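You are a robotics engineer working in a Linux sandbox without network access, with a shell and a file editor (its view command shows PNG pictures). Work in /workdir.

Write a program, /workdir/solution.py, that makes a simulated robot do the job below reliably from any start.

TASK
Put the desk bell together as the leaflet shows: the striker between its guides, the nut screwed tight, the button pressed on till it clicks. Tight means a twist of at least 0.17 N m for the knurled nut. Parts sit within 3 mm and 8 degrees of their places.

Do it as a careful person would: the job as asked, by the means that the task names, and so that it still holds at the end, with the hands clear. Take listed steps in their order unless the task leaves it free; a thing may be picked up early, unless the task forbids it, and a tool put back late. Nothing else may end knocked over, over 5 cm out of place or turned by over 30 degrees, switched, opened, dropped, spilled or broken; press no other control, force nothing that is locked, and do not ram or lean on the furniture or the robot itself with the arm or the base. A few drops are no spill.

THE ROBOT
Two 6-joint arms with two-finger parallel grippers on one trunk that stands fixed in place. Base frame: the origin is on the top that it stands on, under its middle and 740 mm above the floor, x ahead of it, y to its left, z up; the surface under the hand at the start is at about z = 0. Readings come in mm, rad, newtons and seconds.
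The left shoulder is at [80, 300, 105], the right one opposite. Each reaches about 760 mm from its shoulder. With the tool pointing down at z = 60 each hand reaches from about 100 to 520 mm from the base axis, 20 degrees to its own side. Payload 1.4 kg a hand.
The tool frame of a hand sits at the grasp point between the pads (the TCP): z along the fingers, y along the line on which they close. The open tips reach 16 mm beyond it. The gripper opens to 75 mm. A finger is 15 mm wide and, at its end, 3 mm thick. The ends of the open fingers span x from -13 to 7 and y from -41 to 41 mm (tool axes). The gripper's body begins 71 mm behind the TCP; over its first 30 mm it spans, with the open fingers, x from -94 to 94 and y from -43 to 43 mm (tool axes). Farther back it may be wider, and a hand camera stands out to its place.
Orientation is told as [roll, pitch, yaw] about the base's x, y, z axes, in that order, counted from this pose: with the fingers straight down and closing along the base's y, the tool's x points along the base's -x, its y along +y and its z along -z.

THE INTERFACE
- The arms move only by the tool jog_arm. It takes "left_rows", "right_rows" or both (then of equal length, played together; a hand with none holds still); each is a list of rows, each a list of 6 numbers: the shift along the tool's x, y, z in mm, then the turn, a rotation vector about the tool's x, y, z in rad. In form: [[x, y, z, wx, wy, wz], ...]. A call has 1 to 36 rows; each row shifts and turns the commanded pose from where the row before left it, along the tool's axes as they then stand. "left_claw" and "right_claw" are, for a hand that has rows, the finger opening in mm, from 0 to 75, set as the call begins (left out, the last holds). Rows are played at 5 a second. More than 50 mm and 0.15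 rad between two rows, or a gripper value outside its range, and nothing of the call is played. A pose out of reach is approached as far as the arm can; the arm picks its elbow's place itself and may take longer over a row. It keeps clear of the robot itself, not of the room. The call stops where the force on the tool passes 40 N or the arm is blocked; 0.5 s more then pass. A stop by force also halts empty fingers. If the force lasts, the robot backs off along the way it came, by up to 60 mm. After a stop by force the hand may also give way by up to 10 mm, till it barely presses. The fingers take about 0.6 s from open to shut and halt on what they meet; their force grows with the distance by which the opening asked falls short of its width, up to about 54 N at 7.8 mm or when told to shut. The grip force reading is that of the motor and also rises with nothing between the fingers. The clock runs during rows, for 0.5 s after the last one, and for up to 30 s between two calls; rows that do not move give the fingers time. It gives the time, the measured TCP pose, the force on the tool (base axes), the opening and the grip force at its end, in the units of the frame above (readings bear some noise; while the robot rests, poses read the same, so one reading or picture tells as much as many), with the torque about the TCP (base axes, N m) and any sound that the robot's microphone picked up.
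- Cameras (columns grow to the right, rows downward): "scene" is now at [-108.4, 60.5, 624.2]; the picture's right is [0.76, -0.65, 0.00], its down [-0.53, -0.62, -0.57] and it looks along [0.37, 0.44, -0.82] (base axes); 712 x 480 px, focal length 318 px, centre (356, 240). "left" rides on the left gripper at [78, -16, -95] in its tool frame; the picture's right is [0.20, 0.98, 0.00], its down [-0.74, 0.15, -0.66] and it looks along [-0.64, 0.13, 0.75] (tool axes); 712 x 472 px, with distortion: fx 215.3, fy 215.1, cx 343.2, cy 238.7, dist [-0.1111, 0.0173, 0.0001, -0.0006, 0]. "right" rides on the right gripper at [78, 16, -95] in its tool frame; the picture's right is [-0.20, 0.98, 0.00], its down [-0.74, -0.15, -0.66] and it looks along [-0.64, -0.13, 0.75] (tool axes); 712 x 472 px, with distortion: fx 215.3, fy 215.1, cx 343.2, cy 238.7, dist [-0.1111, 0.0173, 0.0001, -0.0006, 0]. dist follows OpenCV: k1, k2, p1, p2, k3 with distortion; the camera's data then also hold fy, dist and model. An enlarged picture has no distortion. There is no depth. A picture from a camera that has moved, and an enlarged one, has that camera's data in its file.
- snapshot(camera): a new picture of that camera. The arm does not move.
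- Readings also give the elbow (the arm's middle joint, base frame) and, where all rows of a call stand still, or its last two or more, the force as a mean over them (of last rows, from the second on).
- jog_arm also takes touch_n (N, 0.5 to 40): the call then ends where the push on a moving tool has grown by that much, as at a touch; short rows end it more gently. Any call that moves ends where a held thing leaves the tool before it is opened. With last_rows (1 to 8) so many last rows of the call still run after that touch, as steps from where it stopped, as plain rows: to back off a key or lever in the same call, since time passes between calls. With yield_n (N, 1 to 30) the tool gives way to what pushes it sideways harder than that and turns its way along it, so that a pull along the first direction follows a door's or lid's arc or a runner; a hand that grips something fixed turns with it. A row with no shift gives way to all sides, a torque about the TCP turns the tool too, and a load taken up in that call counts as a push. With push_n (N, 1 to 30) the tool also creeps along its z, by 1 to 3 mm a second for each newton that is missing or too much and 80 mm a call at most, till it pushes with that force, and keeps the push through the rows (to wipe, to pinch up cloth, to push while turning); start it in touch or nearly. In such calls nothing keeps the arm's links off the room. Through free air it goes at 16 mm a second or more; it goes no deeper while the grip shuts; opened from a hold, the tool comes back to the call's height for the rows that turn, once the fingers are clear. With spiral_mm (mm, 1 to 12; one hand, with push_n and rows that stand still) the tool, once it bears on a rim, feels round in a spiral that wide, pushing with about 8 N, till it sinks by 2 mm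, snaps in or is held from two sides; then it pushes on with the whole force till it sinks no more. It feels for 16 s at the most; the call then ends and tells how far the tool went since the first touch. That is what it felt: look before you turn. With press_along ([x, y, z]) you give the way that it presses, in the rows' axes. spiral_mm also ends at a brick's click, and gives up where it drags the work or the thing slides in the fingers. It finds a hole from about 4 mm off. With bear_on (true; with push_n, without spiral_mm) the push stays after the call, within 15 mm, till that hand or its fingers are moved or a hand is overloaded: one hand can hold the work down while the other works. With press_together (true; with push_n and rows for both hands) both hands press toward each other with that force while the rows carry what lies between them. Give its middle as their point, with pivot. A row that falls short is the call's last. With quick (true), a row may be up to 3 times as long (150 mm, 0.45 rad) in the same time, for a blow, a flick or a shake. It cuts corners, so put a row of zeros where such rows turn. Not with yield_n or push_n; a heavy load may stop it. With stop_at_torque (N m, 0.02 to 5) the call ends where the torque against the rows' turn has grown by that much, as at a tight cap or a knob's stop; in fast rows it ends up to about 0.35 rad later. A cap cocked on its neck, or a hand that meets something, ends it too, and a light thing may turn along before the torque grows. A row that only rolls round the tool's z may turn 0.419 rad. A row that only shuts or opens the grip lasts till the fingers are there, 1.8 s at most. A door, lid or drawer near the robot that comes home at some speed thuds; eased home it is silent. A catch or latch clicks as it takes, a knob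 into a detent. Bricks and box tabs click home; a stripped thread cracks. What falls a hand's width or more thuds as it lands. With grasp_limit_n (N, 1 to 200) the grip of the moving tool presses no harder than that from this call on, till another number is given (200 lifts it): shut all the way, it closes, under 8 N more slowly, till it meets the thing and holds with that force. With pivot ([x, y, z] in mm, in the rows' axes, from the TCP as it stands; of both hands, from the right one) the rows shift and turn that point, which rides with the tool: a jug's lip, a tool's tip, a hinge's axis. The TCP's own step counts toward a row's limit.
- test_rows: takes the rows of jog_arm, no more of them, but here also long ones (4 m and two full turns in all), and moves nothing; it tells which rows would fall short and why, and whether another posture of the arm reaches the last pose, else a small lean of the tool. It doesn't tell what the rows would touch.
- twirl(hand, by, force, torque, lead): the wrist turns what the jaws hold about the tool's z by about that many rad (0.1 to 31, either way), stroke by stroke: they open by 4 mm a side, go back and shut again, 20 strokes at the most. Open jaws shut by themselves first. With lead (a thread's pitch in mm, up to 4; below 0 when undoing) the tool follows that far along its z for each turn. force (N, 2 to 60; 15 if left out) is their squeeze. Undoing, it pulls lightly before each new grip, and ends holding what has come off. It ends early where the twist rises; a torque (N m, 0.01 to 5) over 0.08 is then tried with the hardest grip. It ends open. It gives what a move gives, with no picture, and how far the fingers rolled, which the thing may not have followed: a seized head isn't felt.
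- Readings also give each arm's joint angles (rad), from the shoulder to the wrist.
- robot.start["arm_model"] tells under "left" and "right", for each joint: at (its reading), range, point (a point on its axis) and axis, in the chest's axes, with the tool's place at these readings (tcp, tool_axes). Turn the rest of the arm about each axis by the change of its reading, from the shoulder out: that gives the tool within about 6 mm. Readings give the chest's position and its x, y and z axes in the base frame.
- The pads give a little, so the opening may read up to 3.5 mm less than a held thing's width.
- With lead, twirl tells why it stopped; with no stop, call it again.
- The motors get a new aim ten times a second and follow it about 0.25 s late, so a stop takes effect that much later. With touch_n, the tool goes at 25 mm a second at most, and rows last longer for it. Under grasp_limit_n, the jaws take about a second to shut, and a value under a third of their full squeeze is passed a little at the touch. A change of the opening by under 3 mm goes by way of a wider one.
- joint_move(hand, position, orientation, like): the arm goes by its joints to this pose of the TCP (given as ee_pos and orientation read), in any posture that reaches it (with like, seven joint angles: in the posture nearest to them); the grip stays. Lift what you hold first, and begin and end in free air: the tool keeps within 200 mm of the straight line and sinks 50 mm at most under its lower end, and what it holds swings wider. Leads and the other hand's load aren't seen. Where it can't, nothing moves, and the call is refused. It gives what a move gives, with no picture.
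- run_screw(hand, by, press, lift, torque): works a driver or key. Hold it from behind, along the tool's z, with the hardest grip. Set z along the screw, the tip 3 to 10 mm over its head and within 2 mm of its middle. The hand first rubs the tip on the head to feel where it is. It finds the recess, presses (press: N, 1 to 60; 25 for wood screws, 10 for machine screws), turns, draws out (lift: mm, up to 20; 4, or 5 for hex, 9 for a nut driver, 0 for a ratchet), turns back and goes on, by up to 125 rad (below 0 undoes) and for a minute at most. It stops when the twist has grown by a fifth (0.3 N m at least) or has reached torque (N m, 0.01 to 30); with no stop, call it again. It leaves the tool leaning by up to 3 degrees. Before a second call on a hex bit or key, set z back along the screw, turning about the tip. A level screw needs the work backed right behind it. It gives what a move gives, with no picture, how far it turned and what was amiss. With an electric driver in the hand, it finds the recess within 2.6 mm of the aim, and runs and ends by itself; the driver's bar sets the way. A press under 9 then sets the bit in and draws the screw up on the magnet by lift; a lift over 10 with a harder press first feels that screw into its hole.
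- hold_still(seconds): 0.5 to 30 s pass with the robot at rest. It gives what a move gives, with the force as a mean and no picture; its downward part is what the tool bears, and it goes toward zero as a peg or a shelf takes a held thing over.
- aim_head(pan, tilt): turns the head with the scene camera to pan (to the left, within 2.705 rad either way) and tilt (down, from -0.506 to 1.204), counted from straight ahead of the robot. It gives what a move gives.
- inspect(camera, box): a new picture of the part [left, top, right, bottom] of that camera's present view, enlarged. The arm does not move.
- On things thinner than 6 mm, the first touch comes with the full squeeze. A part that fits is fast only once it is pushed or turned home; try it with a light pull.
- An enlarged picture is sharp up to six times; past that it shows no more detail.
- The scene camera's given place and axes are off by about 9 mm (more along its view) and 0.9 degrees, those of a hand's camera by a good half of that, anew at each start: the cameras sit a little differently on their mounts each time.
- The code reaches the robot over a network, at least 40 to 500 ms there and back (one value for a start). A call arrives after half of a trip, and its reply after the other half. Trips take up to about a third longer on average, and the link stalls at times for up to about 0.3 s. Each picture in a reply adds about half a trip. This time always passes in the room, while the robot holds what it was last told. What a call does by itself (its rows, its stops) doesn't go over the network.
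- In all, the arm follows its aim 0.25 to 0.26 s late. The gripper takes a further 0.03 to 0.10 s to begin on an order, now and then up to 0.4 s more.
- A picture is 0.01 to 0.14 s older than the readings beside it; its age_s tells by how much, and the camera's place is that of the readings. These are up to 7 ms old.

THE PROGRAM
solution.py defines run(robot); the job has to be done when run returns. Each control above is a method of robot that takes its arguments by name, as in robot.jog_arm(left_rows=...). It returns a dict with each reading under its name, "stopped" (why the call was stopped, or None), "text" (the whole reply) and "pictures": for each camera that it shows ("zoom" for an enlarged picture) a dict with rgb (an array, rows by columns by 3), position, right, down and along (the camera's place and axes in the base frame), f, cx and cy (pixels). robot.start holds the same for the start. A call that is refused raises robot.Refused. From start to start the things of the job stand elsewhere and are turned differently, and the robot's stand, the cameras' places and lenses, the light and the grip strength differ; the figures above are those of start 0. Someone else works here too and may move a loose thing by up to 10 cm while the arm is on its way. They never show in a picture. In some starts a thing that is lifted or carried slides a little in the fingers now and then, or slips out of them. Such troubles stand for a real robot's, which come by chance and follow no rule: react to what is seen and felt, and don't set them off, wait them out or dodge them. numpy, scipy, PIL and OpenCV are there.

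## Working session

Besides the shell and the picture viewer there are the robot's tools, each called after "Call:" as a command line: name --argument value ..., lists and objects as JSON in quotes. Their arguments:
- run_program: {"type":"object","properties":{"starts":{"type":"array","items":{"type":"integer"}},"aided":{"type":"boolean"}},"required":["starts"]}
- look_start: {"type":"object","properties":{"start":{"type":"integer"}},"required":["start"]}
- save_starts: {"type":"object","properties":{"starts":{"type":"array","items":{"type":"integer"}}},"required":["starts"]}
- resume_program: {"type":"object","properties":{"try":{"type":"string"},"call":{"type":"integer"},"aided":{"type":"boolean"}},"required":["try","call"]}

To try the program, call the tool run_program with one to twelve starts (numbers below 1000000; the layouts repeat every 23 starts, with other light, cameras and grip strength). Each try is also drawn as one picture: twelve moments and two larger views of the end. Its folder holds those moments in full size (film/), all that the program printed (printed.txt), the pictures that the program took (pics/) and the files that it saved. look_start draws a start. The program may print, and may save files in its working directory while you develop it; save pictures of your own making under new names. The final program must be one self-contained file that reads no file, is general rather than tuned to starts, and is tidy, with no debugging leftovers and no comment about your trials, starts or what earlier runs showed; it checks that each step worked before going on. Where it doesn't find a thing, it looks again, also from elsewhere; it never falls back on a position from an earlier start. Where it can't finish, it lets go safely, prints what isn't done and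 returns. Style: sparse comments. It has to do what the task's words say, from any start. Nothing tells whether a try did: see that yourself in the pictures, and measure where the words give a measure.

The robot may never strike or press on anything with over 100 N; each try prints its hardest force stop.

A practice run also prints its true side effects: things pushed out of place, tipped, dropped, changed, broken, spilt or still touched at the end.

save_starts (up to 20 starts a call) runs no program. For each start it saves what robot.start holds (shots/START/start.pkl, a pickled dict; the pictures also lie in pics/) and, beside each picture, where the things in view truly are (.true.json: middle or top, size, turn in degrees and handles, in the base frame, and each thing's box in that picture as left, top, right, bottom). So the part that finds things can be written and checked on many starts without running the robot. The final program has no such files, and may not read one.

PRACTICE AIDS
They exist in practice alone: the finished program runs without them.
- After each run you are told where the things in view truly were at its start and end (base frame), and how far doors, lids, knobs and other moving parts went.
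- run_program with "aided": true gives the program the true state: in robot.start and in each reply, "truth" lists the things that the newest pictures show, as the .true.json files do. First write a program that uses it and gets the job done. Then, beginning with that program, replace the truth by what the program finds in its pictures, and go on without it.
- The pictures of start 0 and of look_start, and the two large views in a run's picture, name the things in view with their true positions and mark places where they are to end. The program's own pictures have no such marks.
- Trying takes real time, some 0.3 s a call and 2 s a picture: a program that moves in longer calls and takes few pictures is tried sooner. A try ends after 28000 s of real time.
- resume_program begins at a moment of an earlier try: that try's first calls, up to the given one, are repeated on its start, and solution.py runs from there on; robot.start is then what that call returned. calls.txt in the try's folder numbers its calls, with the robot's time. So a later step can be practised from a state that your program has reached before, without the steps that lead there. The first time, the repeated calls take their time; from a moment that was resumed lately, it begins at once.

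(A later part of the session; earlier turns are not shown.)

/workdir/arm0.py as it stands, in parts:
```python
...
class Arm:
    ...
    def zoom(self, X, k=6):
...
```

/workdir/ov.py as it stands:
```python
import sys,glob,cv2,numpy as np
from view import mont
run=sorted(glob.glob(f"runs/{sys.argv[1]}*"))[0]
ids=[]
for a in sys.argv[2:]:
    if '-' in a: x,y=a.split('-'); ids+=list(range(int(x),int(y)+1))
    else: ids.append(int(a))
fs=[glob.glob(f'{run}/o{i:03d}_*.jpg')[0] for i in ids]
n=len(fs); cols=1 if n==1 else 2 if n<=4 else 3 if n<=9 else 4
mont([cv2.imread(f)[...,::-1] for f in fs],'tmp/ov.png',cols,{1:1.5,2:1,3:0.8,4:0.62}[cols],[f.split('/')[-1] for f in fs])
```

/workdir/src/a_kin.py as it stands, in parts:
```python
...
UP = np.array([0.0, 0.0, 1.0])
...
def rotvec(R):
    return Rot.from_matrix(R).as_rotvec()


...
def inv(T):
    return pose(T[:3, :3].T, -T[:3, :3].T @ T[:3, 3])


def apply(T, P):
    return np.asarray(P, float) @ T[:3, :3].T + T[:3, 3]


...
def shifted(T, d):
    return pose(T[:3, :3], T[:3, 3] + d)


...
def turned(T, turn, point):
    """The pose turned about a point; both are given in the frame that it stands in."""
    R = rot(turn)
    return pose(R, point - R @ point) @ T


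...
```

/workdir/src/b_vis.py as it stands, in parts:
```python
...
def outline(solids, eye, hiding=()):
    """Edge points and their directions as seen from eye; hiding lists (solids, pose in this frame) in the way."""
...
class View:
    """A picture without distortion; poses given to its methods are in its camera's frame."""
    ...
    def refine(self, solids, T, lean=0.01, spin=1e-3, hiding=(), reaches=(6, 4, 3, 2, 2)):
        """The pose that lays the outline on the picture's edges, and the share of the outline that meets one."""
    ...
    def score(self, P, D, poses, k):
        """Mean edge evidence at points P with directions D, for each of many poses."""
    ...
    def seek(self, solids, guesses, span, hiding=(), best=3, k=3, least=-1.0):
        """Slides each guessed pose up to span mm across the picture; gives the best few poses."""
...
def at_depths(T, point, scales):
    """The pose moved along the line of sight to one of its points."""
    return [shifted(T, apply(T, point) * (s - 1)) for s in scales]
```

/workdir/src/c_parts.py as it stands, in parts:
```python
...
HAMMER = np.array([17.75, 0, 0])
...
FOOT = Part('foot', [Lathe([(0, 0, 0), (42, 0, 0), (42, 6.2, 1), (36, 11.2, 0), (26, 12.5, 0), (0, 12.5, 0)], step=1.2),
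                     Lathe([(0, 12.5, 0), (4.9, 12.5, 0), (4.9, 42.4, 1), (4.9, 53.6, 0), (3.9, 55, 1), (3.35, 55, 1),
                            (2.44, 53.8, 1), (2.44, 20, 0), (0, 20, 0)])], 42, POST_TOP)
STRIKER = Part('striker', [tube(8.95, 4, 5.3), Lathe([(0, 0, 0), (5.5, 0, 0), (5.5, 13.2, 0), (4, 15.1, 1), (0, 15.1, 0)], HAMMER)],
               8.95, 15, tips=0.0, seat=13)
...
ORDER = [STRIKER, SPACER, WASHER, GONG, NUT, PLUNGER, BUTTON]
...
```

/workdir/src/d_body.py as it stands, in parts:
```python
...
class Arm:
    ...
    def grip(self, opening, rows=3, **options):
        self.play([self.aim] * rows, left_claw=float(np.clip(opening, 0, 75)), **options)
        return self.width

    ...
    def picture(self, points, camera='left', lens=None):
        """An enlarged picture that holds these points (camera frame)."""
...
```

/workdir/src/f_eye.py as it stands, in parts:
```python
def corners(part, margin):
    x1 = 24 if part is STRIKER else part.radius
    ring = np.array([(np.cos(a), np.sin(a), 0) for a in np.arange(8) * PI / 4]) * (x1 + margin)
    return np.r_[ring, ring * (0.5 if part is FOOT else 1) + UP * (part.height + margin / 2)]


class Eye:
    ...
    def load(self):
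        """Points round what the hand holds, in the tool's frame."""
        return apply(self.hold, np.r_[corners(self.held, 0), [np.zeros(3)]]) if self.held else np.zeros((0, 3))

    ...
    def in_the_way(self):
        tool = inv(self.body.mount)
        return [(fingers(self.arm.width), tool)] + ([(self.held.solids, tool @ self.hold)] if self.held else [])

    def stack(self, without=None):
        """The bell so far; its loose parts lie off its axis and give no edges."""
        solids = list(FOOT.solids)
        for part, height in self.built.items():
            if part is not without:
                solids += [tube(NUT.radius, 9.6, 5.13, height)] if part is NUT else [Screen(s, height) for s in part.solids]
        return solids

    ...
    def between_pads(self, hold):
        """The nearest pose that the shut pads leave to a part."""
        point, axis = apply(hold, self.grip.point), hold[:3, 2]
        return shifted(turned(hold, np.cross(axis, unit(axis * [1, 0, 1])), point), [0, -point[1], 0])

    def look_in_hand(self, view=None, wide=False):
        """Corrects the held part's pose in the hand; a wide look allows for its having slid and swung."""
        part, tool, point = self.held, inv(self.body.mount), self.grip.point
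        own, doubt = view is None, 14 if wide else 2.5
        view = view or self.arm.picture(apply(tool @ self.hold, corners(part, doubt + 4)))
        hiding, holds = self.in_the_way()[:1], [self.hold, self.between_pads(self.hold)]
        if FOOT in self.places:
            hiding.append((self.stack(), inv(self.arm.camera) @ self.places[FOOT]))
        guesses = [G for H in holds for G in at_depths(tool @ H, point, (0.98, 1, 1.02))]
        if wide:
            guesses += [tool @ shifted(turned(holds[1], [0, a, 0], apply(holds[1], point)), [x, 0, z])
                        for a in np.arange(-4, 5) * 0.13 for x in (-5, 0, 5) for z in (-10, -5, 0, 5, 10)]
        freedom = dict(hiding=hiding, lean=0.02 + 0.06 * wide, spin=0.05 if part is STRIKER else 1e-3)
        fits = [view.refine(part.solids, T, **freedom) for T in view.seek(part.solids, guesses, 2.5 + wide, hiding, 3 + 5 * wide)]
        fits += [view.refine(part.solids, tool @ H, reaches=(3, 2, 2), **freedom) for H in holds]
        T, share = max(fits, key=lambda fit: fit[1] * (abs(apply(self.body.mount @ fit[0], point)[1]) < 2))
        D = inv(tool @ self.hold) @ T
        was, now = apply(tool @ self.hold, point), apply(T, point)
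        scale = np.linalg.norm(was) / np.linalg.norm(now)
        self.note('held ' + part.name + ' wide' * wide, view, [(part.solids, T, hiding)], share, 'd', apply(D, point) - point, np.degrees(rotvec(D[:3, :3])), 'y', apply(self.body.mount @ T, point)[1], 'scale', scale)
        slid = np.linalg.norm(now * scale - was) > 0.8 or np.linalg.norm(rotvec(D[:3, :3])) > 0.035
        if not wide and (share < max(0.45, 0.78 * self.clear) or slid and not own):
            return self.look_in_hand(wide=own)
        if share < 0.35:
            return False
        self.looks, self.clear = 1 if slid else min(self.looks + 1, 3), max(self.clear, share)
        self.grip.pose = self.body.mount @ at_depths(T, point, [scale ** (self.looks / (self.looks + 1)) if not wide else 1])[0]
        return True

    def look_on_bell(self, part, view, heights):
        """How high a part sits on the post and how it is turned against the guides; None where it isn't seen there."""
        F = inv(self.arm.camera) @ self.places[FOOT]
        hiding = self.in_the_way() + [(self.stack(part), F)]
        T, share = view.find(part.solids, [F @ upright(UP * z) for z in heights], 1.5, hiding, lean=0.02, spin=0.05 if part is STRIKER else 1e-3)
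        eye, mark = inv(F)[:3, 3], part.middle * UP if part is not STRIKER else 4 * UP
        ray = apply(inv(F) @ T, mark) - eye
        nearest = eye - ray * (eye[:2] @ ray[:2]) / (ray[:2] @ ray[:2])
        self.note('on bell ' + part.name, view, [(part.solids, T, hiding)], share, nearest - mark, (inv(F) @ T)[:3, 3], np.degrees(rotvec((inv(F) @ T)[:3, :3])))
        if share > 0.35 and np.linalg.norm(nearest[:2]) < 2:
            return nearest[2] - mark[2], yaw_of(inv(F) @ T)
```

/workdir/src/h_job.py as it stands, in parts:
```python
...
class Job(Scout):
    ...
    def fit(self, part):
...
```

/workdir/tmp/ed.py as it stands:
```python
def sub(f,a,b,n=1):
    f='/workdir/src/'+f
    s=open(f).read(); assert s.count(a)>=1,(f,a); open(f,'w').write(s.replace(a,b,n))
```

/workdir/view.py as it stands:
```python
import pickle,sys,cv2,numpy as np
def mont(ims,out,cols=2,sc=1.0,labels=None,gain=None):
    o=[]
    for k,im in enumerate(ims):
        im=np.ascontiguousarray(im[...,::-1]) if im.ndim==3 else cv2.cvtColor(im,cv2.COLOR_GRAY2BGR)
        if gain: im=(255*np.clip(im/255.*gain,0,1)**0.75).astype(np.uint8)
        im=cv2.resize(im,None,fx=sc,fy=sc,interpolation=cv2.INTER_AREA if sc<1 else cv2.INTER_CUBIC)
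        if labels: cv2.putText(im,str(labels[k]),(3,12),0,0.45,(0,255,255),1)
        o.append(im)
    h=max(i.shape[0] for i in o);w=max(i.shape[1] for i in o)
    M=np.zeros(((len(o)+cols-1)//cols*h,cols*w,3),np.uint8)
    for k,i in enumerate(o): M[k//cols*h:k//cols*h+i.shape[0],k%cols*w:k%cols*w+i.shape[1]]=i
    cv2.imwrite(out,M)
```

View /workdir/tmp/ov.png

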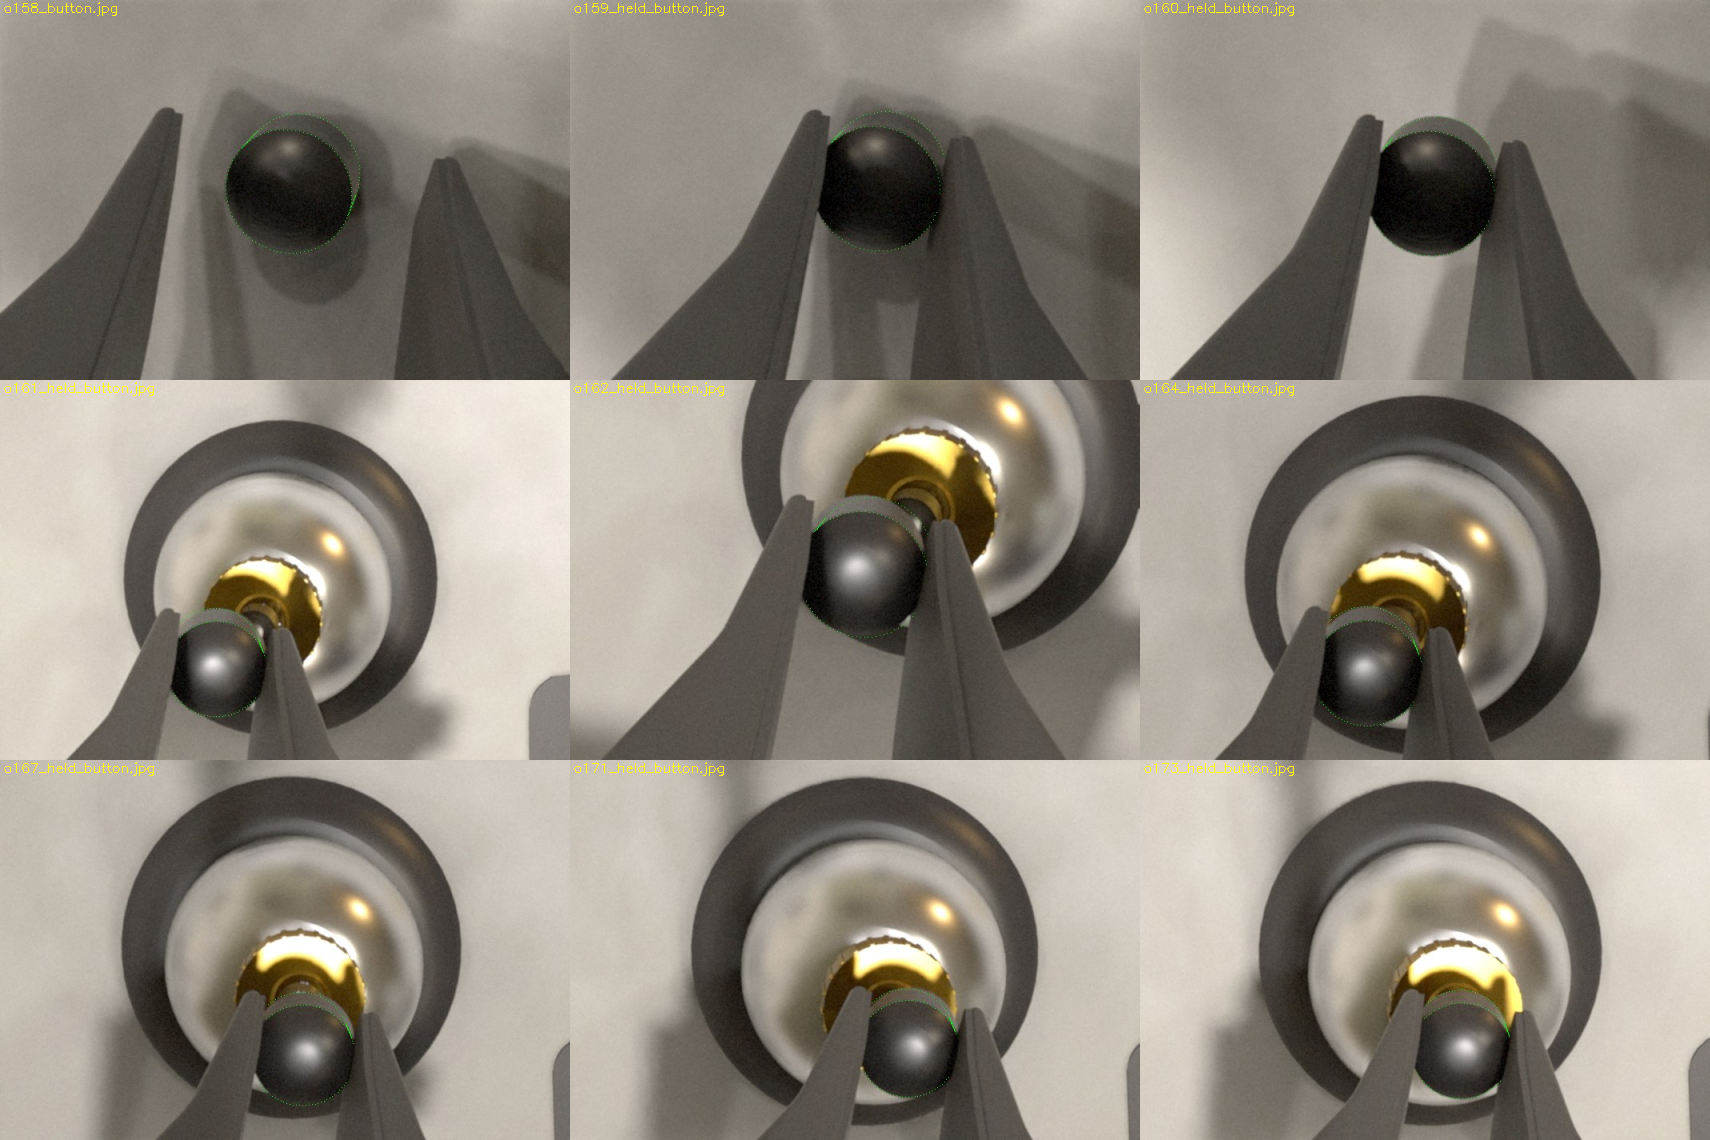

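```bash
cd /workdir && awk '/checkpoint beforestriker/{f=1} /checkpoint beforespacer/{f=0} f' runs/052_start232/printed.txt | cut -c1-150 | tail -n +7; awk '/checkpoint beforestriker/{f=1} /checkpoint beforespacer/{f=0} f' runs/052_start246/printed.txt | cut -c1-150 | tail -n +14;  ./py ov.py 052_start232 24 26 28 30 31 32
```

```text
 120.8 miss [ 1.31 -0.11 -0.58] -1.035
 120.8 before [ 1.16  0.66 -0.57]
 125.0 shut 16.900 15.700
 125.0 [15] held striker 0.727 d [ 1.02 -0.57  1.89] [0.07 1.23 1.55] y -0.165 scale 1.016
 129.2 [16] held striker 0.764 d [ 0.43 -0.1   0.65] [0.27 0.17 0.17] y -0.122 scale 1.006
 141.2 [17] held striker 0.828 d [ 0.79 -0.43  0.33] [0.02 0.14 5.12] y 0.009 scale 1.006
 141.2 [18] held striker 0.691 d [ 0.98 -0.45  0.58] [ 0.23 -0.37  1.69] y -0.052 scale 1.008
 141.2 [19] foot 0.791 True [421.87 330.46  -0.03] 159.657 moved [ 0.28  0.59 -0.02] sur 1.684 scale 0.999
 146.5 [20] held striker 0.776 d [ 0.24 -0.08  0.33] [-0.04  0.56  3.53] y 0.021 scale 1.003
 146.5 [21] held striker 0.683 d [ 0.56 -0.13  0.77] [-0.11 -0.11  0.62] y -0.081 scale 1.007
 146.5 [22] foot 0.739 True [422.03 330.07  -0.03] 159.627 moved [ 0.17 -0.39  0.01] sur 6.365 scale 0.999
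 146.5 aside [-0.43 -0.07] gap 3.696 lean [-0.25 -0.22]
 150.8 [23] held striker 0.723 d [ 0.47 -0.11  0.59] [-0.1   0.46  2.68] y -0.102 scale 1.006
 150.8 [24] held striker 0.617 d [ 0.39 -0.1   0.53] [ 0.08 -0.02  0.03] y -0.078 scale 1.005
 150.8 [25] foot 0.741 True [421.65 330.35  -0.04] 159.615 moved [-0.39  0.28 -0.01] sur 2.280 scale 1.000
 150.8 entered [ 0.18  0.08 -5.18] [-3.1, 0.7, -0.1]
 155.6 [26] held striker 0.778 d [-0.29  0.14 -0.1 ] [0.01 0.74 4.65] y -0.015 scale 0.998
 155.6 [27] held striker 0.560 d [0.03 0.05 0.32] [-0.46  0.66 -0.19] y -0.079 scale 1.002
 155.6 [28] held striker wide 0.566 d [-0.09  0.08  0.14] [-0.55  0.69 -0.22] y -0.049 scale 1.000
 155.6 [29] foot 0.691 True [421.58 330.48  -0.04] 159.614 moved [-0.07  0.13 -0.01] sur 0.500 scale 1.000
 155.6 yaw -0.483 [[ 0.08  0.57 23.02] [17.83  0.42 22.76]]
 161.1 [30] held striker 0.454 d [-0.71  0.21 -0.72] [-0.13 -0.29 -0.1 ] y 0.091 scale 0.992
 161.1 [31] held striker 0.467 d [-3.26  3.26 -2.83] [ 1.31 -0.48  0.36] y -1.485 scale 0.966
 161.1 [32] held striker wide 0.550 d [0.23 1.9  0.  ] [-1.01 -4.71 -0.82] y -1.850 scale 0.999
 161.1 [33] foot 0.695 True [421.52 330.02  -0.07] 159.632 moved [-0.06 -0.47 -0.03] sur 3.102 scale 0.998
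 161.1 seated [ 0.5   1.33 16.17] 13 [-1.7, -1.0, 2.6]
 170.1 [34] foot 0.750 True [421.58 329.69  -0.06] 159.632 moved [ 0.06 -0.33  0.01] sur 1.436 scale 1.000
 170.1 [35] on bell striker 0.827 [-0.15 -0.58 12.84] [ 0.32 -0.71 13.89] [0.14 0.67 1.6 ]
  91.4 shut 16.500 19.200
  91.4 [18] held striker 0.601 d [ 0.5  -3.07  0.83] [-0.33  0.42  0.36] y -0.260 scale 1.010
  94.0 [19] held striker 0.600 d [ 0.27 -0.04  0.37] [ 0.2  -0.05  0.37] y -0.230 scale 1.004
 102.7 [20] held striker 0.752 d [ 0.26 -0.03  0.34] [-0.1   0.75  6.37] y -0.253 scale 1.003
 102.7 [21] held striker 0.635 d [ 0.34 -0.05  0.44] [-0.01 -0.08  0.03] y -0.269 scale 1.004
 102.7 [22] foot 0.845 True [406.29 287.49  -0.03] 133.591 moved [-0.76 -0.08 -0.02] sur 0.412 scale 0.999
 105.7 [23] held striker 0.734 d [ 0.14 -0.02  0.18] [-0.35  0.78  6.14] y -0.240 scale 1.002
 105.7 [24] held striker 0.614 d [ 0.2  -0.03  0.26] [-0.08  0.01 -0.05] y -0.247 scale 1.003
 105.7 [25] foot 0.757 True [406.35 287.61  -0.07] 133.593 moved [ 0.06  0.11 -0.03] sur 3.939 scale 0.998
 105.7 aside [ 1.93 -0.73] gap 2.880 lean [ 0.35 -0.21]
 113.7 centred [-0.09 -0.09]
 113.7 [26] held striker 0.650 d [-0.15 -0.02 -0.14] [ 0.06  0.   -0.65] y -0.129 scale 0.998
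 113.7 [27] foot 0.771 True [406.34 287.38  -0.08] 133.604 moved [-0.01 -0.22 -0.02] sur 4.074 scale 0.997
 113.7 aside [-0.06 -0.57] gap 3.018 lean [-0.04 -0.2 ]
 117.1 centred [0.05 0.08]
 117.1 [28] held striker 0.638 d [0.14 0.02 0.2 ] [ 0.05 -0.05  0.3 ] y -0.221 scale 1.002
 117.1 [29] foot 0.802 True [406.25 287.41  -0.09] 133.610 moved [-0.09  0.02 -0.01] sur 0.906 scale 0.999
 117.1 aside [0.07 0.09] gap 3.101 lean [ 0.05 -0.16]
 118.9 [30] held striker 0.533 d [1.41 1.07 1.02] [-0.43 -0.81  2.32] y -1.730 scale 1.012
 118.9 [31] held striker 0.496 d [ 0.12 -0.01  0.06] [-0.03 -0.1   0.06] y -0.231 scale 1.001
 118.9 [32] held striker wide 0.516 d [1.58 1.07 1.15] [-0.45 -1.    2.22] y -1.796 scale 1.014
 118.9 [33] foot 0.744 True [405.56 287.79  -0.08] 133.640 moved [-0.7   0.39  0.01] sur 7.487 scale 1.003
 118.9 entered [ 2.52  1.57 -6.5 ] [-4.1, 1.0, -0.1]
 122.7 [34] held striker 0.716 d [-0.93 -1.02 -0.43] [0.12 1.44 4.03] y -0.481 scale 0.994
 122.7 [35] held striker 0.507 d [-0.46  0.03 -0.63] [-0.12  0.14  0.35] y -1.631 scale 0.994
 122.7 [36] foot 0.671 True [405.6  287.74  -0.08] 133.662 moved [ 0.04 -0.05  0.  ] sur 0.474 scale 1.000
 122.7 yaw 0.056 [[ 1.46  1.35 22.81] [19.21  1.37 22.96]]
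 124.8 [37] held striker 0.657 d [-1.16 -0.92 -0.6 ] [-0.11  1.01  3.67] y -0.376 scale 0.992
 124.8 [38] held striker 0.493 d [-0.93 -0.99 -0.29] [-0.07  0.42  1.54] y -0.411 scale 0.995
 124.8 [39] held striker wide 0.655 d [-1.23 -0.95 -0.62] [0.   1.18 3.93] y -0.316 scale 0.991
 124.8 [40] foot 0.674 True [405.45 288.06  -0.05] 133.685 moved [-0.15  0.32  0.03] sur 3.048 scale 1.002
 124.8 seated [ 0.36 -0.54 13.84] 13 [-0.3, -0.5, 2.1]
 130.6 [41] foot 0.717 True [405.7  288.14  -0.08] 133.685 moved [ 0.25  0.07 -0.03] sur 2.606 scale 0.998
 130.6 [42] on bell striker 0.719 [-0.08 -0.37 13.18] [ 0.17 -0.42 13.74] [0.12 0.62 3.57]
```

View /workdir/tmp/ov.png

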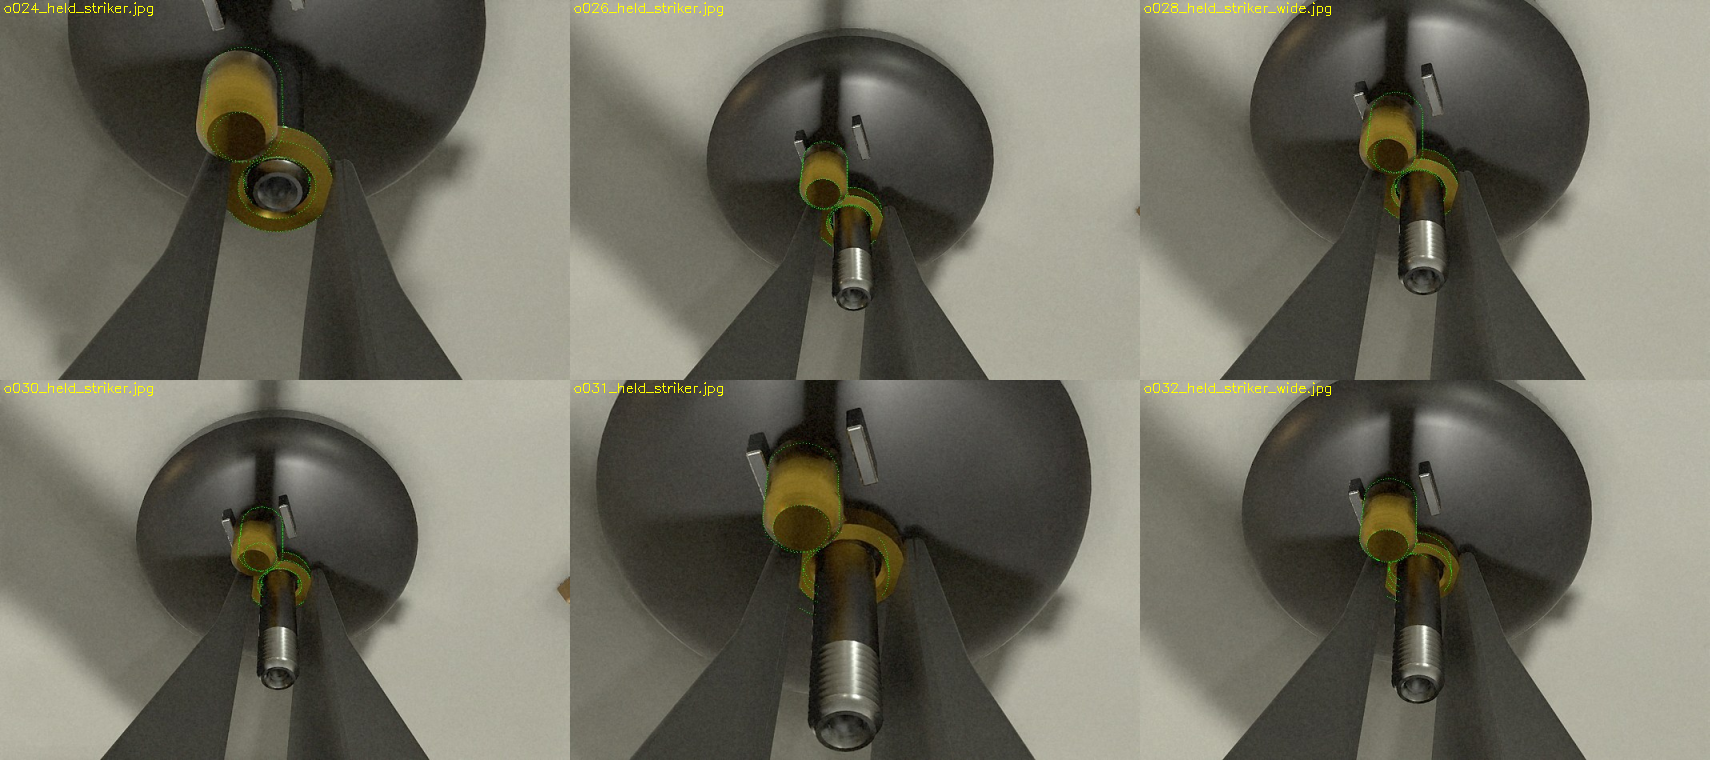

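```bash
cd /workdir && ls runs/052_start232/pics | head -8; ls runs/052_start232/pics | wc -l; ls tmp/*.py | tr '\n' ' '; cat runs/052_start232/pics/$(ls runs/052_start232/pics | grep zoom.json | head -1)
```

```text
000_left.json
000_left.png
000_right.json
000_right.png
000_scene.json
000_scene.png
002_scene.json
002_scene.png
298
tmp/b1.py tmp/b2.py tmp/b3.py tmp/b4.py tmp/b5.py tmp/b6.py tmp/b7.py tmp/d1.py tmp/d2.py tmp/d3.py tmp/e1.py tmp/e2.py tmp/e3.py tmp/ed.py tmp/fitself.py tmp/fr.py tmp/j1.py tmp/j2.py tmp/l1.py tmp/l2.py tmp/l3.py tmp/lay.py tmp/n1.py tmp/n2.py tmp/n3.py tmp/n4.py tmp/off.py tmp/others.py tmp/p.py tmp/pl.py tmp/reach.py tmp/s1.py tmp/s2.py tmp/sv.py tmp/t.py tmp/v1.py tmp/way.py {"position": [-91.6, 41.8, 625.0], "right": [0.5214, -0.8533, 0.0], "down": [-0.6939, -0.424, -0.5821], "along": [0.4967, 0.3035, -0.8131], "f": 2013.3, "cx": 830.0, "cy": 978.0, "age_s": 0.081}
```

```bash
cd /workdir && cat > tmp/e3.py <<'E'
from ed import sub
s=open('src/f_eye.py').read()
a=s.index("    def look_in_hand("); b=s.index("    def look_on_bell(")
s=s[:a]+'''    def fit_in_hand(self, view, wide):
        """The held part's pose in a picture and the share of its outline seen; a wide fit allows for its having slid and swung."""
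        part, tool, point = self.held, inv(self.body.mount), self.grip.point
        hiding, holds = self.in_the_way()[:1], [self.hold, self.between_pads(self.hold)]
        if FOOT in self.places:
            hiding.append((self.stack(), inv(self.arm.camera) @ self.places[FOOT]))
        guesses = [G for H in holds for G in at_depths(tool @ H, point, (0.98, 1, 1.02))]
        if wide:
            guesses += [tool @ shifted(turned(holds[1], [0, a, 0], apply(holds[1], point)), [x, 0, z])
                        for a in np.arange(-4, 5) * 0.13 for x in (-5, 0, 5) for z in (-10, -5, 0, 5, 10)]
        freedom = dict(hiding=hiding, lean=0.02 + 0.06 * wide, spin=0.05 if part is STRIKER else 1e-3)
        fits = [view.refine(part.solids, T, **freedom) for T in view.seek(part.solids, guesses, 2.5 + wide, hiding, 3 + 5 * wide)]
        fits += [view.refine(part.solids, tool @ H, reaches=(3, 2, 2), **freedom) for H in holds]
        fits = [fit for fit in fits if abs(apply(self.body.mount @ fit[0], point)[1]) < 1.3] or [(tool @ self.hold, 0.0)]
        if part is STRIKER:
            T = max(fits, key=lambda fit: fit[1])[0]
            fits += [view.refine(part.solids, T @ turned(np.eye(4), a * UP, point), **freedom) for a in (-0.16, -0.08, 0.08, 0.16)]
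        return max(fits, key=lambda fit: fit[1])

    def look_in_hand(self, view=None, wide=False):
        """Corrects the held part's pose in the hand, looking closer and wider where it seems to have slid."""
        part, tool, point, own = self.held, inv(self.body.mount), self.grip.point, view is None
        view = view or self.arm.picture(apply(tool @ self.hold, corners(part, 18 if wide else 6.5)))
        T, share = self.fit_in_hand(view, wide)
        D = inv(tool @ self.hold) @ T
        was, now = apply(tool @ self.hold, point), apply(T, point)
        scale = np.linalg.norm(was) / np.linalg.norm(now)
        self.note('held ' + part.name + ' wide' * wide, view, [(part.solids, T, self.in_the_way()[:1])], share, 'd', apply(D, point) - point, np.degrees(rotvec(D[:3, :3])), 'y', apply(self.body.mount @ T, point)[1], 'scale', scale)
        slid = np.linalg.norm(now * scale - was) > 0.8 or np.linalg.norm(rotvec(D[:3, :3])) > 0.035
        if not wide and (share < max(0.45, 0.78 * self.clear) or slid and not own):
            return self.look_in_hand(wide=own)
        if share < 0.35:
            return False
        self.looks, self.clear = 1 if slid else min(self.looks + 1, 3), max(self.clear, share)
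        self.grip.pose = self.body.mount @ at_depths(T, point, [scale ** (self.looks / (self.looks + 1)) if not wide else 1])[0]
        return True

'''+s[b:]
open('src/f_eye.py','w').write(s)
E
./py tmp/e3.py; cat > tmp/rep.py <<'E'
import pickle, json, glob, numpy as np, sys, time, types
from PIL import Image
src=''.join(open(f).read() for f in sorted(glob.glob('src/[a-h]_*.py')))
exec(src)
np.set_printoptions(precision=2, suppress=True, linewidth=200)
BY={p.name:p for p in [FOOT]+ORDER}
def zooms(run): return sorted(glob.glob(f'runs/{run}/pics/*zoom.png'))
def load_view(f):
    m=json.load(open(f[:-4]+'.json')); m['rgb']=np.array(Image.open(f).convert('RGB')); return View(m)
def mock(e,point=None):
    j=Job.__new__(Job)
    j.body=types.SimpleNamespace(mount=e['mount']); j.arm=types.SimpleNamespace(width=e['width'],camera=e['camera'])
    j.places={BY[k]:v for k,v in e['places'].items()}; j.built={BY[k]:BY[k].seat for k in e['built']}
    if e['held']:
        p=BY[e['held']]; hammer=p is STRIKER and e['width']<13
        j.grip=types.SimpleNamespace(part=p,pose=e['hold'],point=HAMMER*hammer+UP*((7.2 if hammer else p.tips)+3))
    else: j.grip=None
    return j
E
cat > tmp/r1.py <<'E'
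exec(open('tmp/rep.py').read())
name=sys.argv[1]
for run in sys.argv[2:]:
    L=pickle.load(open(f'runs/{run}/fits.pkl','rb')); Z=zooms(run); print(run,len(Z),max(e['n'] or 0 for e in L))
    for e in L:
        if e['tag'].startswith('held '+name):
            j=mock(e); v=load_view(Z[e['n']]); t=time.time()
            T,s=j.fit_in_hand(v,'wide' in e['tag'])
            D=inv(inv(e['mount'])@e['hold'])@T; D0=inv(e['T'])@T
            print(e['id'],e['tag'],'%.2f'%s,'vs hold',D[:3,3],np.degrees(rotvec(D[:3,:3])),'vs old',np.degrees(rotvec(D0[:3,:3]))[2].round(1),'y %.2f'%apply(e['mount']@T,j.grip.point)[1],'%.1fs'%(time.time()-t))
E
./py tmp/r1.py striker 052_start232 052_start246
```

```text
052_start232 144 143
15 held striker 0.73 vs hold [ 0.96 -0.56  1.89] [0.07 1.23 1.55] vs old 0.0 y -0.16 0.3s
16 held striker 0.76 vs hold [ 0.42 -0.09  0.65] [0.27 0.17 0.17] vs old 0.0 y -0.12 0.3s
17 held striker 0.83 vs hold [ 0.78 -0.43  0.33] [0.02 0.14 5.12] vs old 0.0 y 0.01 0.3s
18 held striker 0.77 vs hold [ 0.87 -0.42  0.41] [0.05 0.16 5.04] vs old 3.3 y -0.03 0.3s
20 held striker 0.78 vs hold [ 0.21 -0.09  0.33] [-0.04  0.56  3.53] vs old 0.0 y 0.02 0.3s
21 held striker 0.73 vs hold [ 0.23 -0.05  0.31] [0.12 0.62 3.7 ] vs old 3.1 y -0.01 0.3s
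23 held striker 0.72 vs hold [ 0.44 -0.12  0.59] [-0.1   0.46  2.68] vs old 0.0 y -0.10 0.3s
24 held striker 0.70 vs hold [ 0.2  -0.04  0.28] [0.28 0.68 3.11] vs old 3.1 y -0.05 0.3s
26 held striker 0.78 vs hold [-0.32  0.14 -0.1 ] [0.01 0.74 4.65] vs old 0.0 y -0.01 0.3s
27 held striker 0.71 vs hold [-0.07  0.05  0.24] [-0.38  0.78  4.41] vs old 4.6 y -0.06 0.3s
28 held striker wide 0.76 vs hold [-0.27  0.12 -0.01] [0.11 0.84 4.81] vs old 5.0 y -0.02 1.1s
30 held striker 0.76 vs hold [-0.3   0.1  -0.27] [-0.53 -2.89  5.94] vs old 6.0 y 0.05 0.3s
31 held striker 0.48 vs hold [-0.34  0.07 -0.2 ] [-0.61 -0.13 -9.39] vs old -9.7 y 0.01 0.3s
32 held striker wide 0.51 vs hold [ -2.25   2.15 -11.59] [ -5.58 -12.86  -0.02] vs old 0.9 y -0.83 1.1s
052_start246 153 152
18 held striker 0.63 vs hold [ 0.38 -3.09  0.71] [-0.45  0.71  4.59] vs old 4.2 y -0.24 0.3s
19 held striker 0.76 vs hold [-0.07  0.   -0.06] [0.08 0.78 6.49] vs old 6.1 y -0.15 0.3s
20 held striker 0.75 vs hold [ 0.22 -0.04  0.34] [-0.1   0.75  6.37] vs old 0.0 y -0.25 0.3s
21 held striker 0.65 vs hold [ 0.33 -0.04  0.42] [ 0.06 -0.06 -3.31] vs old -3.3 y -0.27 0.3s
23 held striker 0.73 vs hold [ 0.1  -0.04  0.18] [-0.35  0.78  6.14] vs old 0.0 y -0.24 0.3s
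24 held striker 0.64 vs hold [ 0.19 -0.03  0.26] [ 0.11 -0.04  4.75] vs old 4.8 y -0.25 0.3s
26 held striker 0.78 vs hold [-0.41  0.03 -0.47] [0.26 0.95 6.8 ] vs old 7.4 y -0.08 0.3s
28 held striker 0.81 vs hold [-0.2   0.07 -0.22] [0.29 0.91 7.5 ] vs old 7.2 y -0.15 0.3s
30 held striker 0.69 vs hold [-0.22  0.03 -0.35] [-0.14  0.76  6.83] vs old 4.5 y -0.16 0.3s
31 held striker 0.62 vs hold [ 0.02  0.01 -0.09] [-0.08  0.51  6.41] vs old 6.3 y -0.23 0.3s
32 held striker wide 0.69 vs hold [0.17 0.03 0.09] [-0.29  0.74  6.44] vs old 4.2 y -0.32 1.1s
34 held striker 0.72 vs hold [-1.01 -1.01 -0.43] [0.12 1.44 4.03] vs old 0.0 y -0.48 0.3s
35 held striker 0.42 vs hold [-1.74 -1.72 -0.81] [-0.62  2.64  5.94] vs old 5.6 y 0.40 0.3s
37 held striker 0.66 vs hold [-1.22 -0.93 -0.6 ] [-0.11  1.01  3.67] vs old 0.0 y -0.38 0.3s
38 held striker 0.52 vs hold [-1.56 -0.91 -0.98] [0.56 0.56 6.52] vs old 5.0 y -0.20 0.3s
39 held striker wide 0.66 vs hold [-1.29 -0.96 -0.62] [0.   1.18 3.93] vs old 0.0 y -0.32 1.2s
```

```bash
cd /workdir && cat > tmp/e3.py <<'E'
from ed import sub
sub('f_eye.py',"""            T = max(fits, key=lambda fit: fit[1])[0]
            fits += [view.refine(part.solids, T @ turned(np.eye(4), a * UP, point), **freedom) for a in (-0.16, -0.08, 0.08, 0.16)]
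""","""            for T in (max(fits, key=lambda fit: fit[1])[0], tool @ self.hold):
                turns = np.array([T @ turned(np.eye(4), a * UP, point) for a in np.arange(-15, 16) * 0.02])
                scores = view.score(*outline(part.solids, inv(T)[:3, 3]), turns, 3)
                fits.append(view.refine(part.solids, turns[scores.argmax()], **freedom))
""")
E
./py tmp/e3.py; ./py tmp/r1.py striker 052_start232 052_start246 052_start230 | cut -c1-120
```

```text
052_start232 144 143
15 held striker 0.73 vs hold [ 0.96 -0.56  1.89] [0.07 1.23 1.55] vs old 0.0 y -0.16 0.3s
16 held striker 0.76 vs hold [ 0.42 -0.09  0.65] [0.27 0.17 0.17] vs old 0.0 y -0.12 0.3s
17 held striker 0.83 vs hold [ 0.66 -0.42  0.17] [0.13 0.2  5.28] vs old 0.2 y 0.05 0.3s
18 held striker 0.77 vs hold [ 0.88 -0.43  0.43] [0.03 0.15 5.02] vs old 3.3 y -0.04 0.3s
20 held striker 0.78 vs hold [ 0.07 -0.06  0.15] [0.1  0.63 3.71] vs old 0.2 y 0.06 0.3s
21 held striker 0.74 vs hold [ 0.33 -0.09  0.46] [-0.2   0.56  3.37] vs old 2.8 y -0.04 0.3s
23 held striker 0.73 vs hold [ 0.4  -0.11  0.54] [-0.07  0.49  2.73] vs old 0.0 y -0.09 0.3s
24 held striker 0.71 vs hold [ 0.37 -0.11  0.5 ] [-0.26  0.58  2.62] vs old 2.6 y -0.09 0.3s
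26 held striker 0.79 vs hold [-0.5   0.18 -0.29] [0.29 0.9  4.92] vs old 0.3 y 0.03 0.2s
27 held striker 0.71 vs hold [-0.07  0.05  0.24] [-0.38  0.78  4.41] vs old 4.6 y -0.06 0.3s
28 held striker wide 0.76 vs hold [-0.33  0.14 -0.09] [0.22 0.87 4.89] vs old 5.1 y -0.00 1.1s
30 held striker 0.76 vs hold [-0.52  0.15 -0.55] [-0.35 -2.82  6.17] vs old 6.3 y 0.11 0.3s
31 held striker 0.52 vs hold [ 0.37 -0.02  0.91] [ 0.36 -0.11  5.43] vs old 5.1 y -0.19 0.2s
32 held striker wide 0.51 vs hold [ -2.25   2.15 -11.59] [ -5.58 -12.86  -0.02] vs old 0.9 y -0.83 1.1s
052_start246 153 152
18 held striker 0.75 vs hold [ 0.15 -3.04  0.44] [-0.08  1.17  6.96] vs old 6.6 y -0.19 0.3s
19 held striker 0.76 vs hold [-0.08  0.   -0.07] [0.08 0.79 6.5 ] vs old 6.1 y -0.15 0.3s
20 held striker 0.77 vs hold [-0.03 -0.03  0.05] [0.15 0.89 6.68] vs old 0.3 y -0.16 0.3s
21 held striker 0.77 vs hold [ 0.02 -0.02  0.04] [-0.08  0.83  6.27] vs old 6.2 y -0.20 0.3s
23 held striker 0.76 vs hold [-0.21 -0.01 -0.2 ] [0.13 0.91 6.6 ] vs old 0.5 y -0.13 0.3s
24 held striker 0.76 vs hold [-0.05 -0.01 -0.05] [-0.22  0.88  6.11] vs old 6.2 y -0.20 0.3s
26 held striker 0.78 vs hold [-0.38  0.02 -0.43] [0.17 0.93 6.7 ] vs old 7.3 y -0.10 0.2s
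28 held striker 0.80 vs hold [-0.15  0.06 -0.16] [0.22 0.89 7.41] vs old 7.1 y -0.16 0.2s
30 held striker 0.69 vs hold [ 0.07  0.02 -0.01] [-0.25  0.67  6.53] vs old 4.2 y -0.27 0.2s
31 held striker 0.67 vs hold [0.13 0.   0.03] [-0.29  0.77  6.45] vs old 6.4 y -0.28 0.2s
32 held striker wide 0.69 vs hold [0.11 0.03 0.02] [-0.25  0.77  6.52] vs old 4.3 y -0.30 1.1s
34 held striker 0.73 vs hold [-1.33 -1.02 -0.72] [0.25 1.77 4.38] vs old 0.3 y -0.34 0.3s
35 held striker 0.50 vs hold [-0.41 -0.29 -0.53] [-0.08  0.17  1.31] vs old 1.0 y -1.38 0.2s
37 held striker 0.66 vs hold [-1.22 -0.93 -0.6 ] [-0.11  1.01  3.67] vs old 0.0 y -0.38 0.2s
38 held striker 0.69 vs hold [-1.29 -0.95 -0.64] [0.05 1.2  3.93] vs old 2.4 y -0.32 0.2s
39 held striker wide 0.67 vs hold [-1.68 -0.91 -1.06] [0.33 1.4  4.38] vs old 0.5 y -0.18 1.0s
052_start230 148 147
18 held striker 0.68 vs hold [1.43 1.1  0.09] [ 0.44  0.83 -1.05] vs old 0.0 y -0.06 0.2s
19 held striker 0.72 vs hold [ 0.24 -0.07  0.99] [ 0.02 -0.06  0.27] vs old 0.0 y -0.05 0.2s
20 held striker 0.51 vs hold [ 0.45 -0.05  1.55] [ 0.25 -0.11  0.39] vs old 0.0 y -0.07 0.2s
21 held striker 0.61 vs hold [0.47 0.02 1.38] [ 0.09 -0.22 -0.  ] vs old 0.0 y -0.15 0.2s
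23 held striker 0.59 vs hold [0.47 0.02 1.44] [ 0.14 -0.11  0.27] vs old 0.0 y -0.19 0.2s
25 held striker 0.62 vs hold [0.47 0.03 1.22] [ 0.09 -0.2  -0.01] vs old 0.0 y -0.24 0.2s
27 held striker 0.52 vs hold [ 0.17 -0.06  0.67] [-0.28  0.21  0.12] vs old 0.0 y -0.14 0.2s
28 held striker 0.55 vs hold [ 0.18 -0.01  0.59] [-0.4   0.21 -0.23] vs old 0.0 y -0.20 0.2s
29 held striker wide 0.53 vs hold [ 0.14 -0.05  0.66] [-0.32  0.44  0.19] vs old 0.0 y -0.14 1.0s
31 held striker 0.53 vs hold [-0.37 -0.02 -0.18] [0.91 0.95 0.47] vs old 0.1 y 0.05 0.2s
32 held striker 0.55 vs hold [-0.06  0.02  0.28] [0.39 0.28 0.01] vs old 0.0 y -0.12 0.2s
33 held striker wide 0.53 vs hold [-0.05 -0.06  0.73] [0.27 0.55 0.14] vs old 0.0 y -0.07 1.1s
35 held striker 0.53 vs hold [ 0.16 -0.07  0.21] [-0.16  0.04  0.03] vs old 0.0 y -0.07 0.2s
36 held striker 0.49 vs hold [-0.14 -0.01 -0.93] [-0.83  0.35 -0.79] vs old -0.1 y -0.05 0.2s
37 held striker wide 0.53 vs hold [-0.01 -0.07 -0.23] [-0.88  0.36 -0.65] vs old 0.0 y -0.05 1.0s
```

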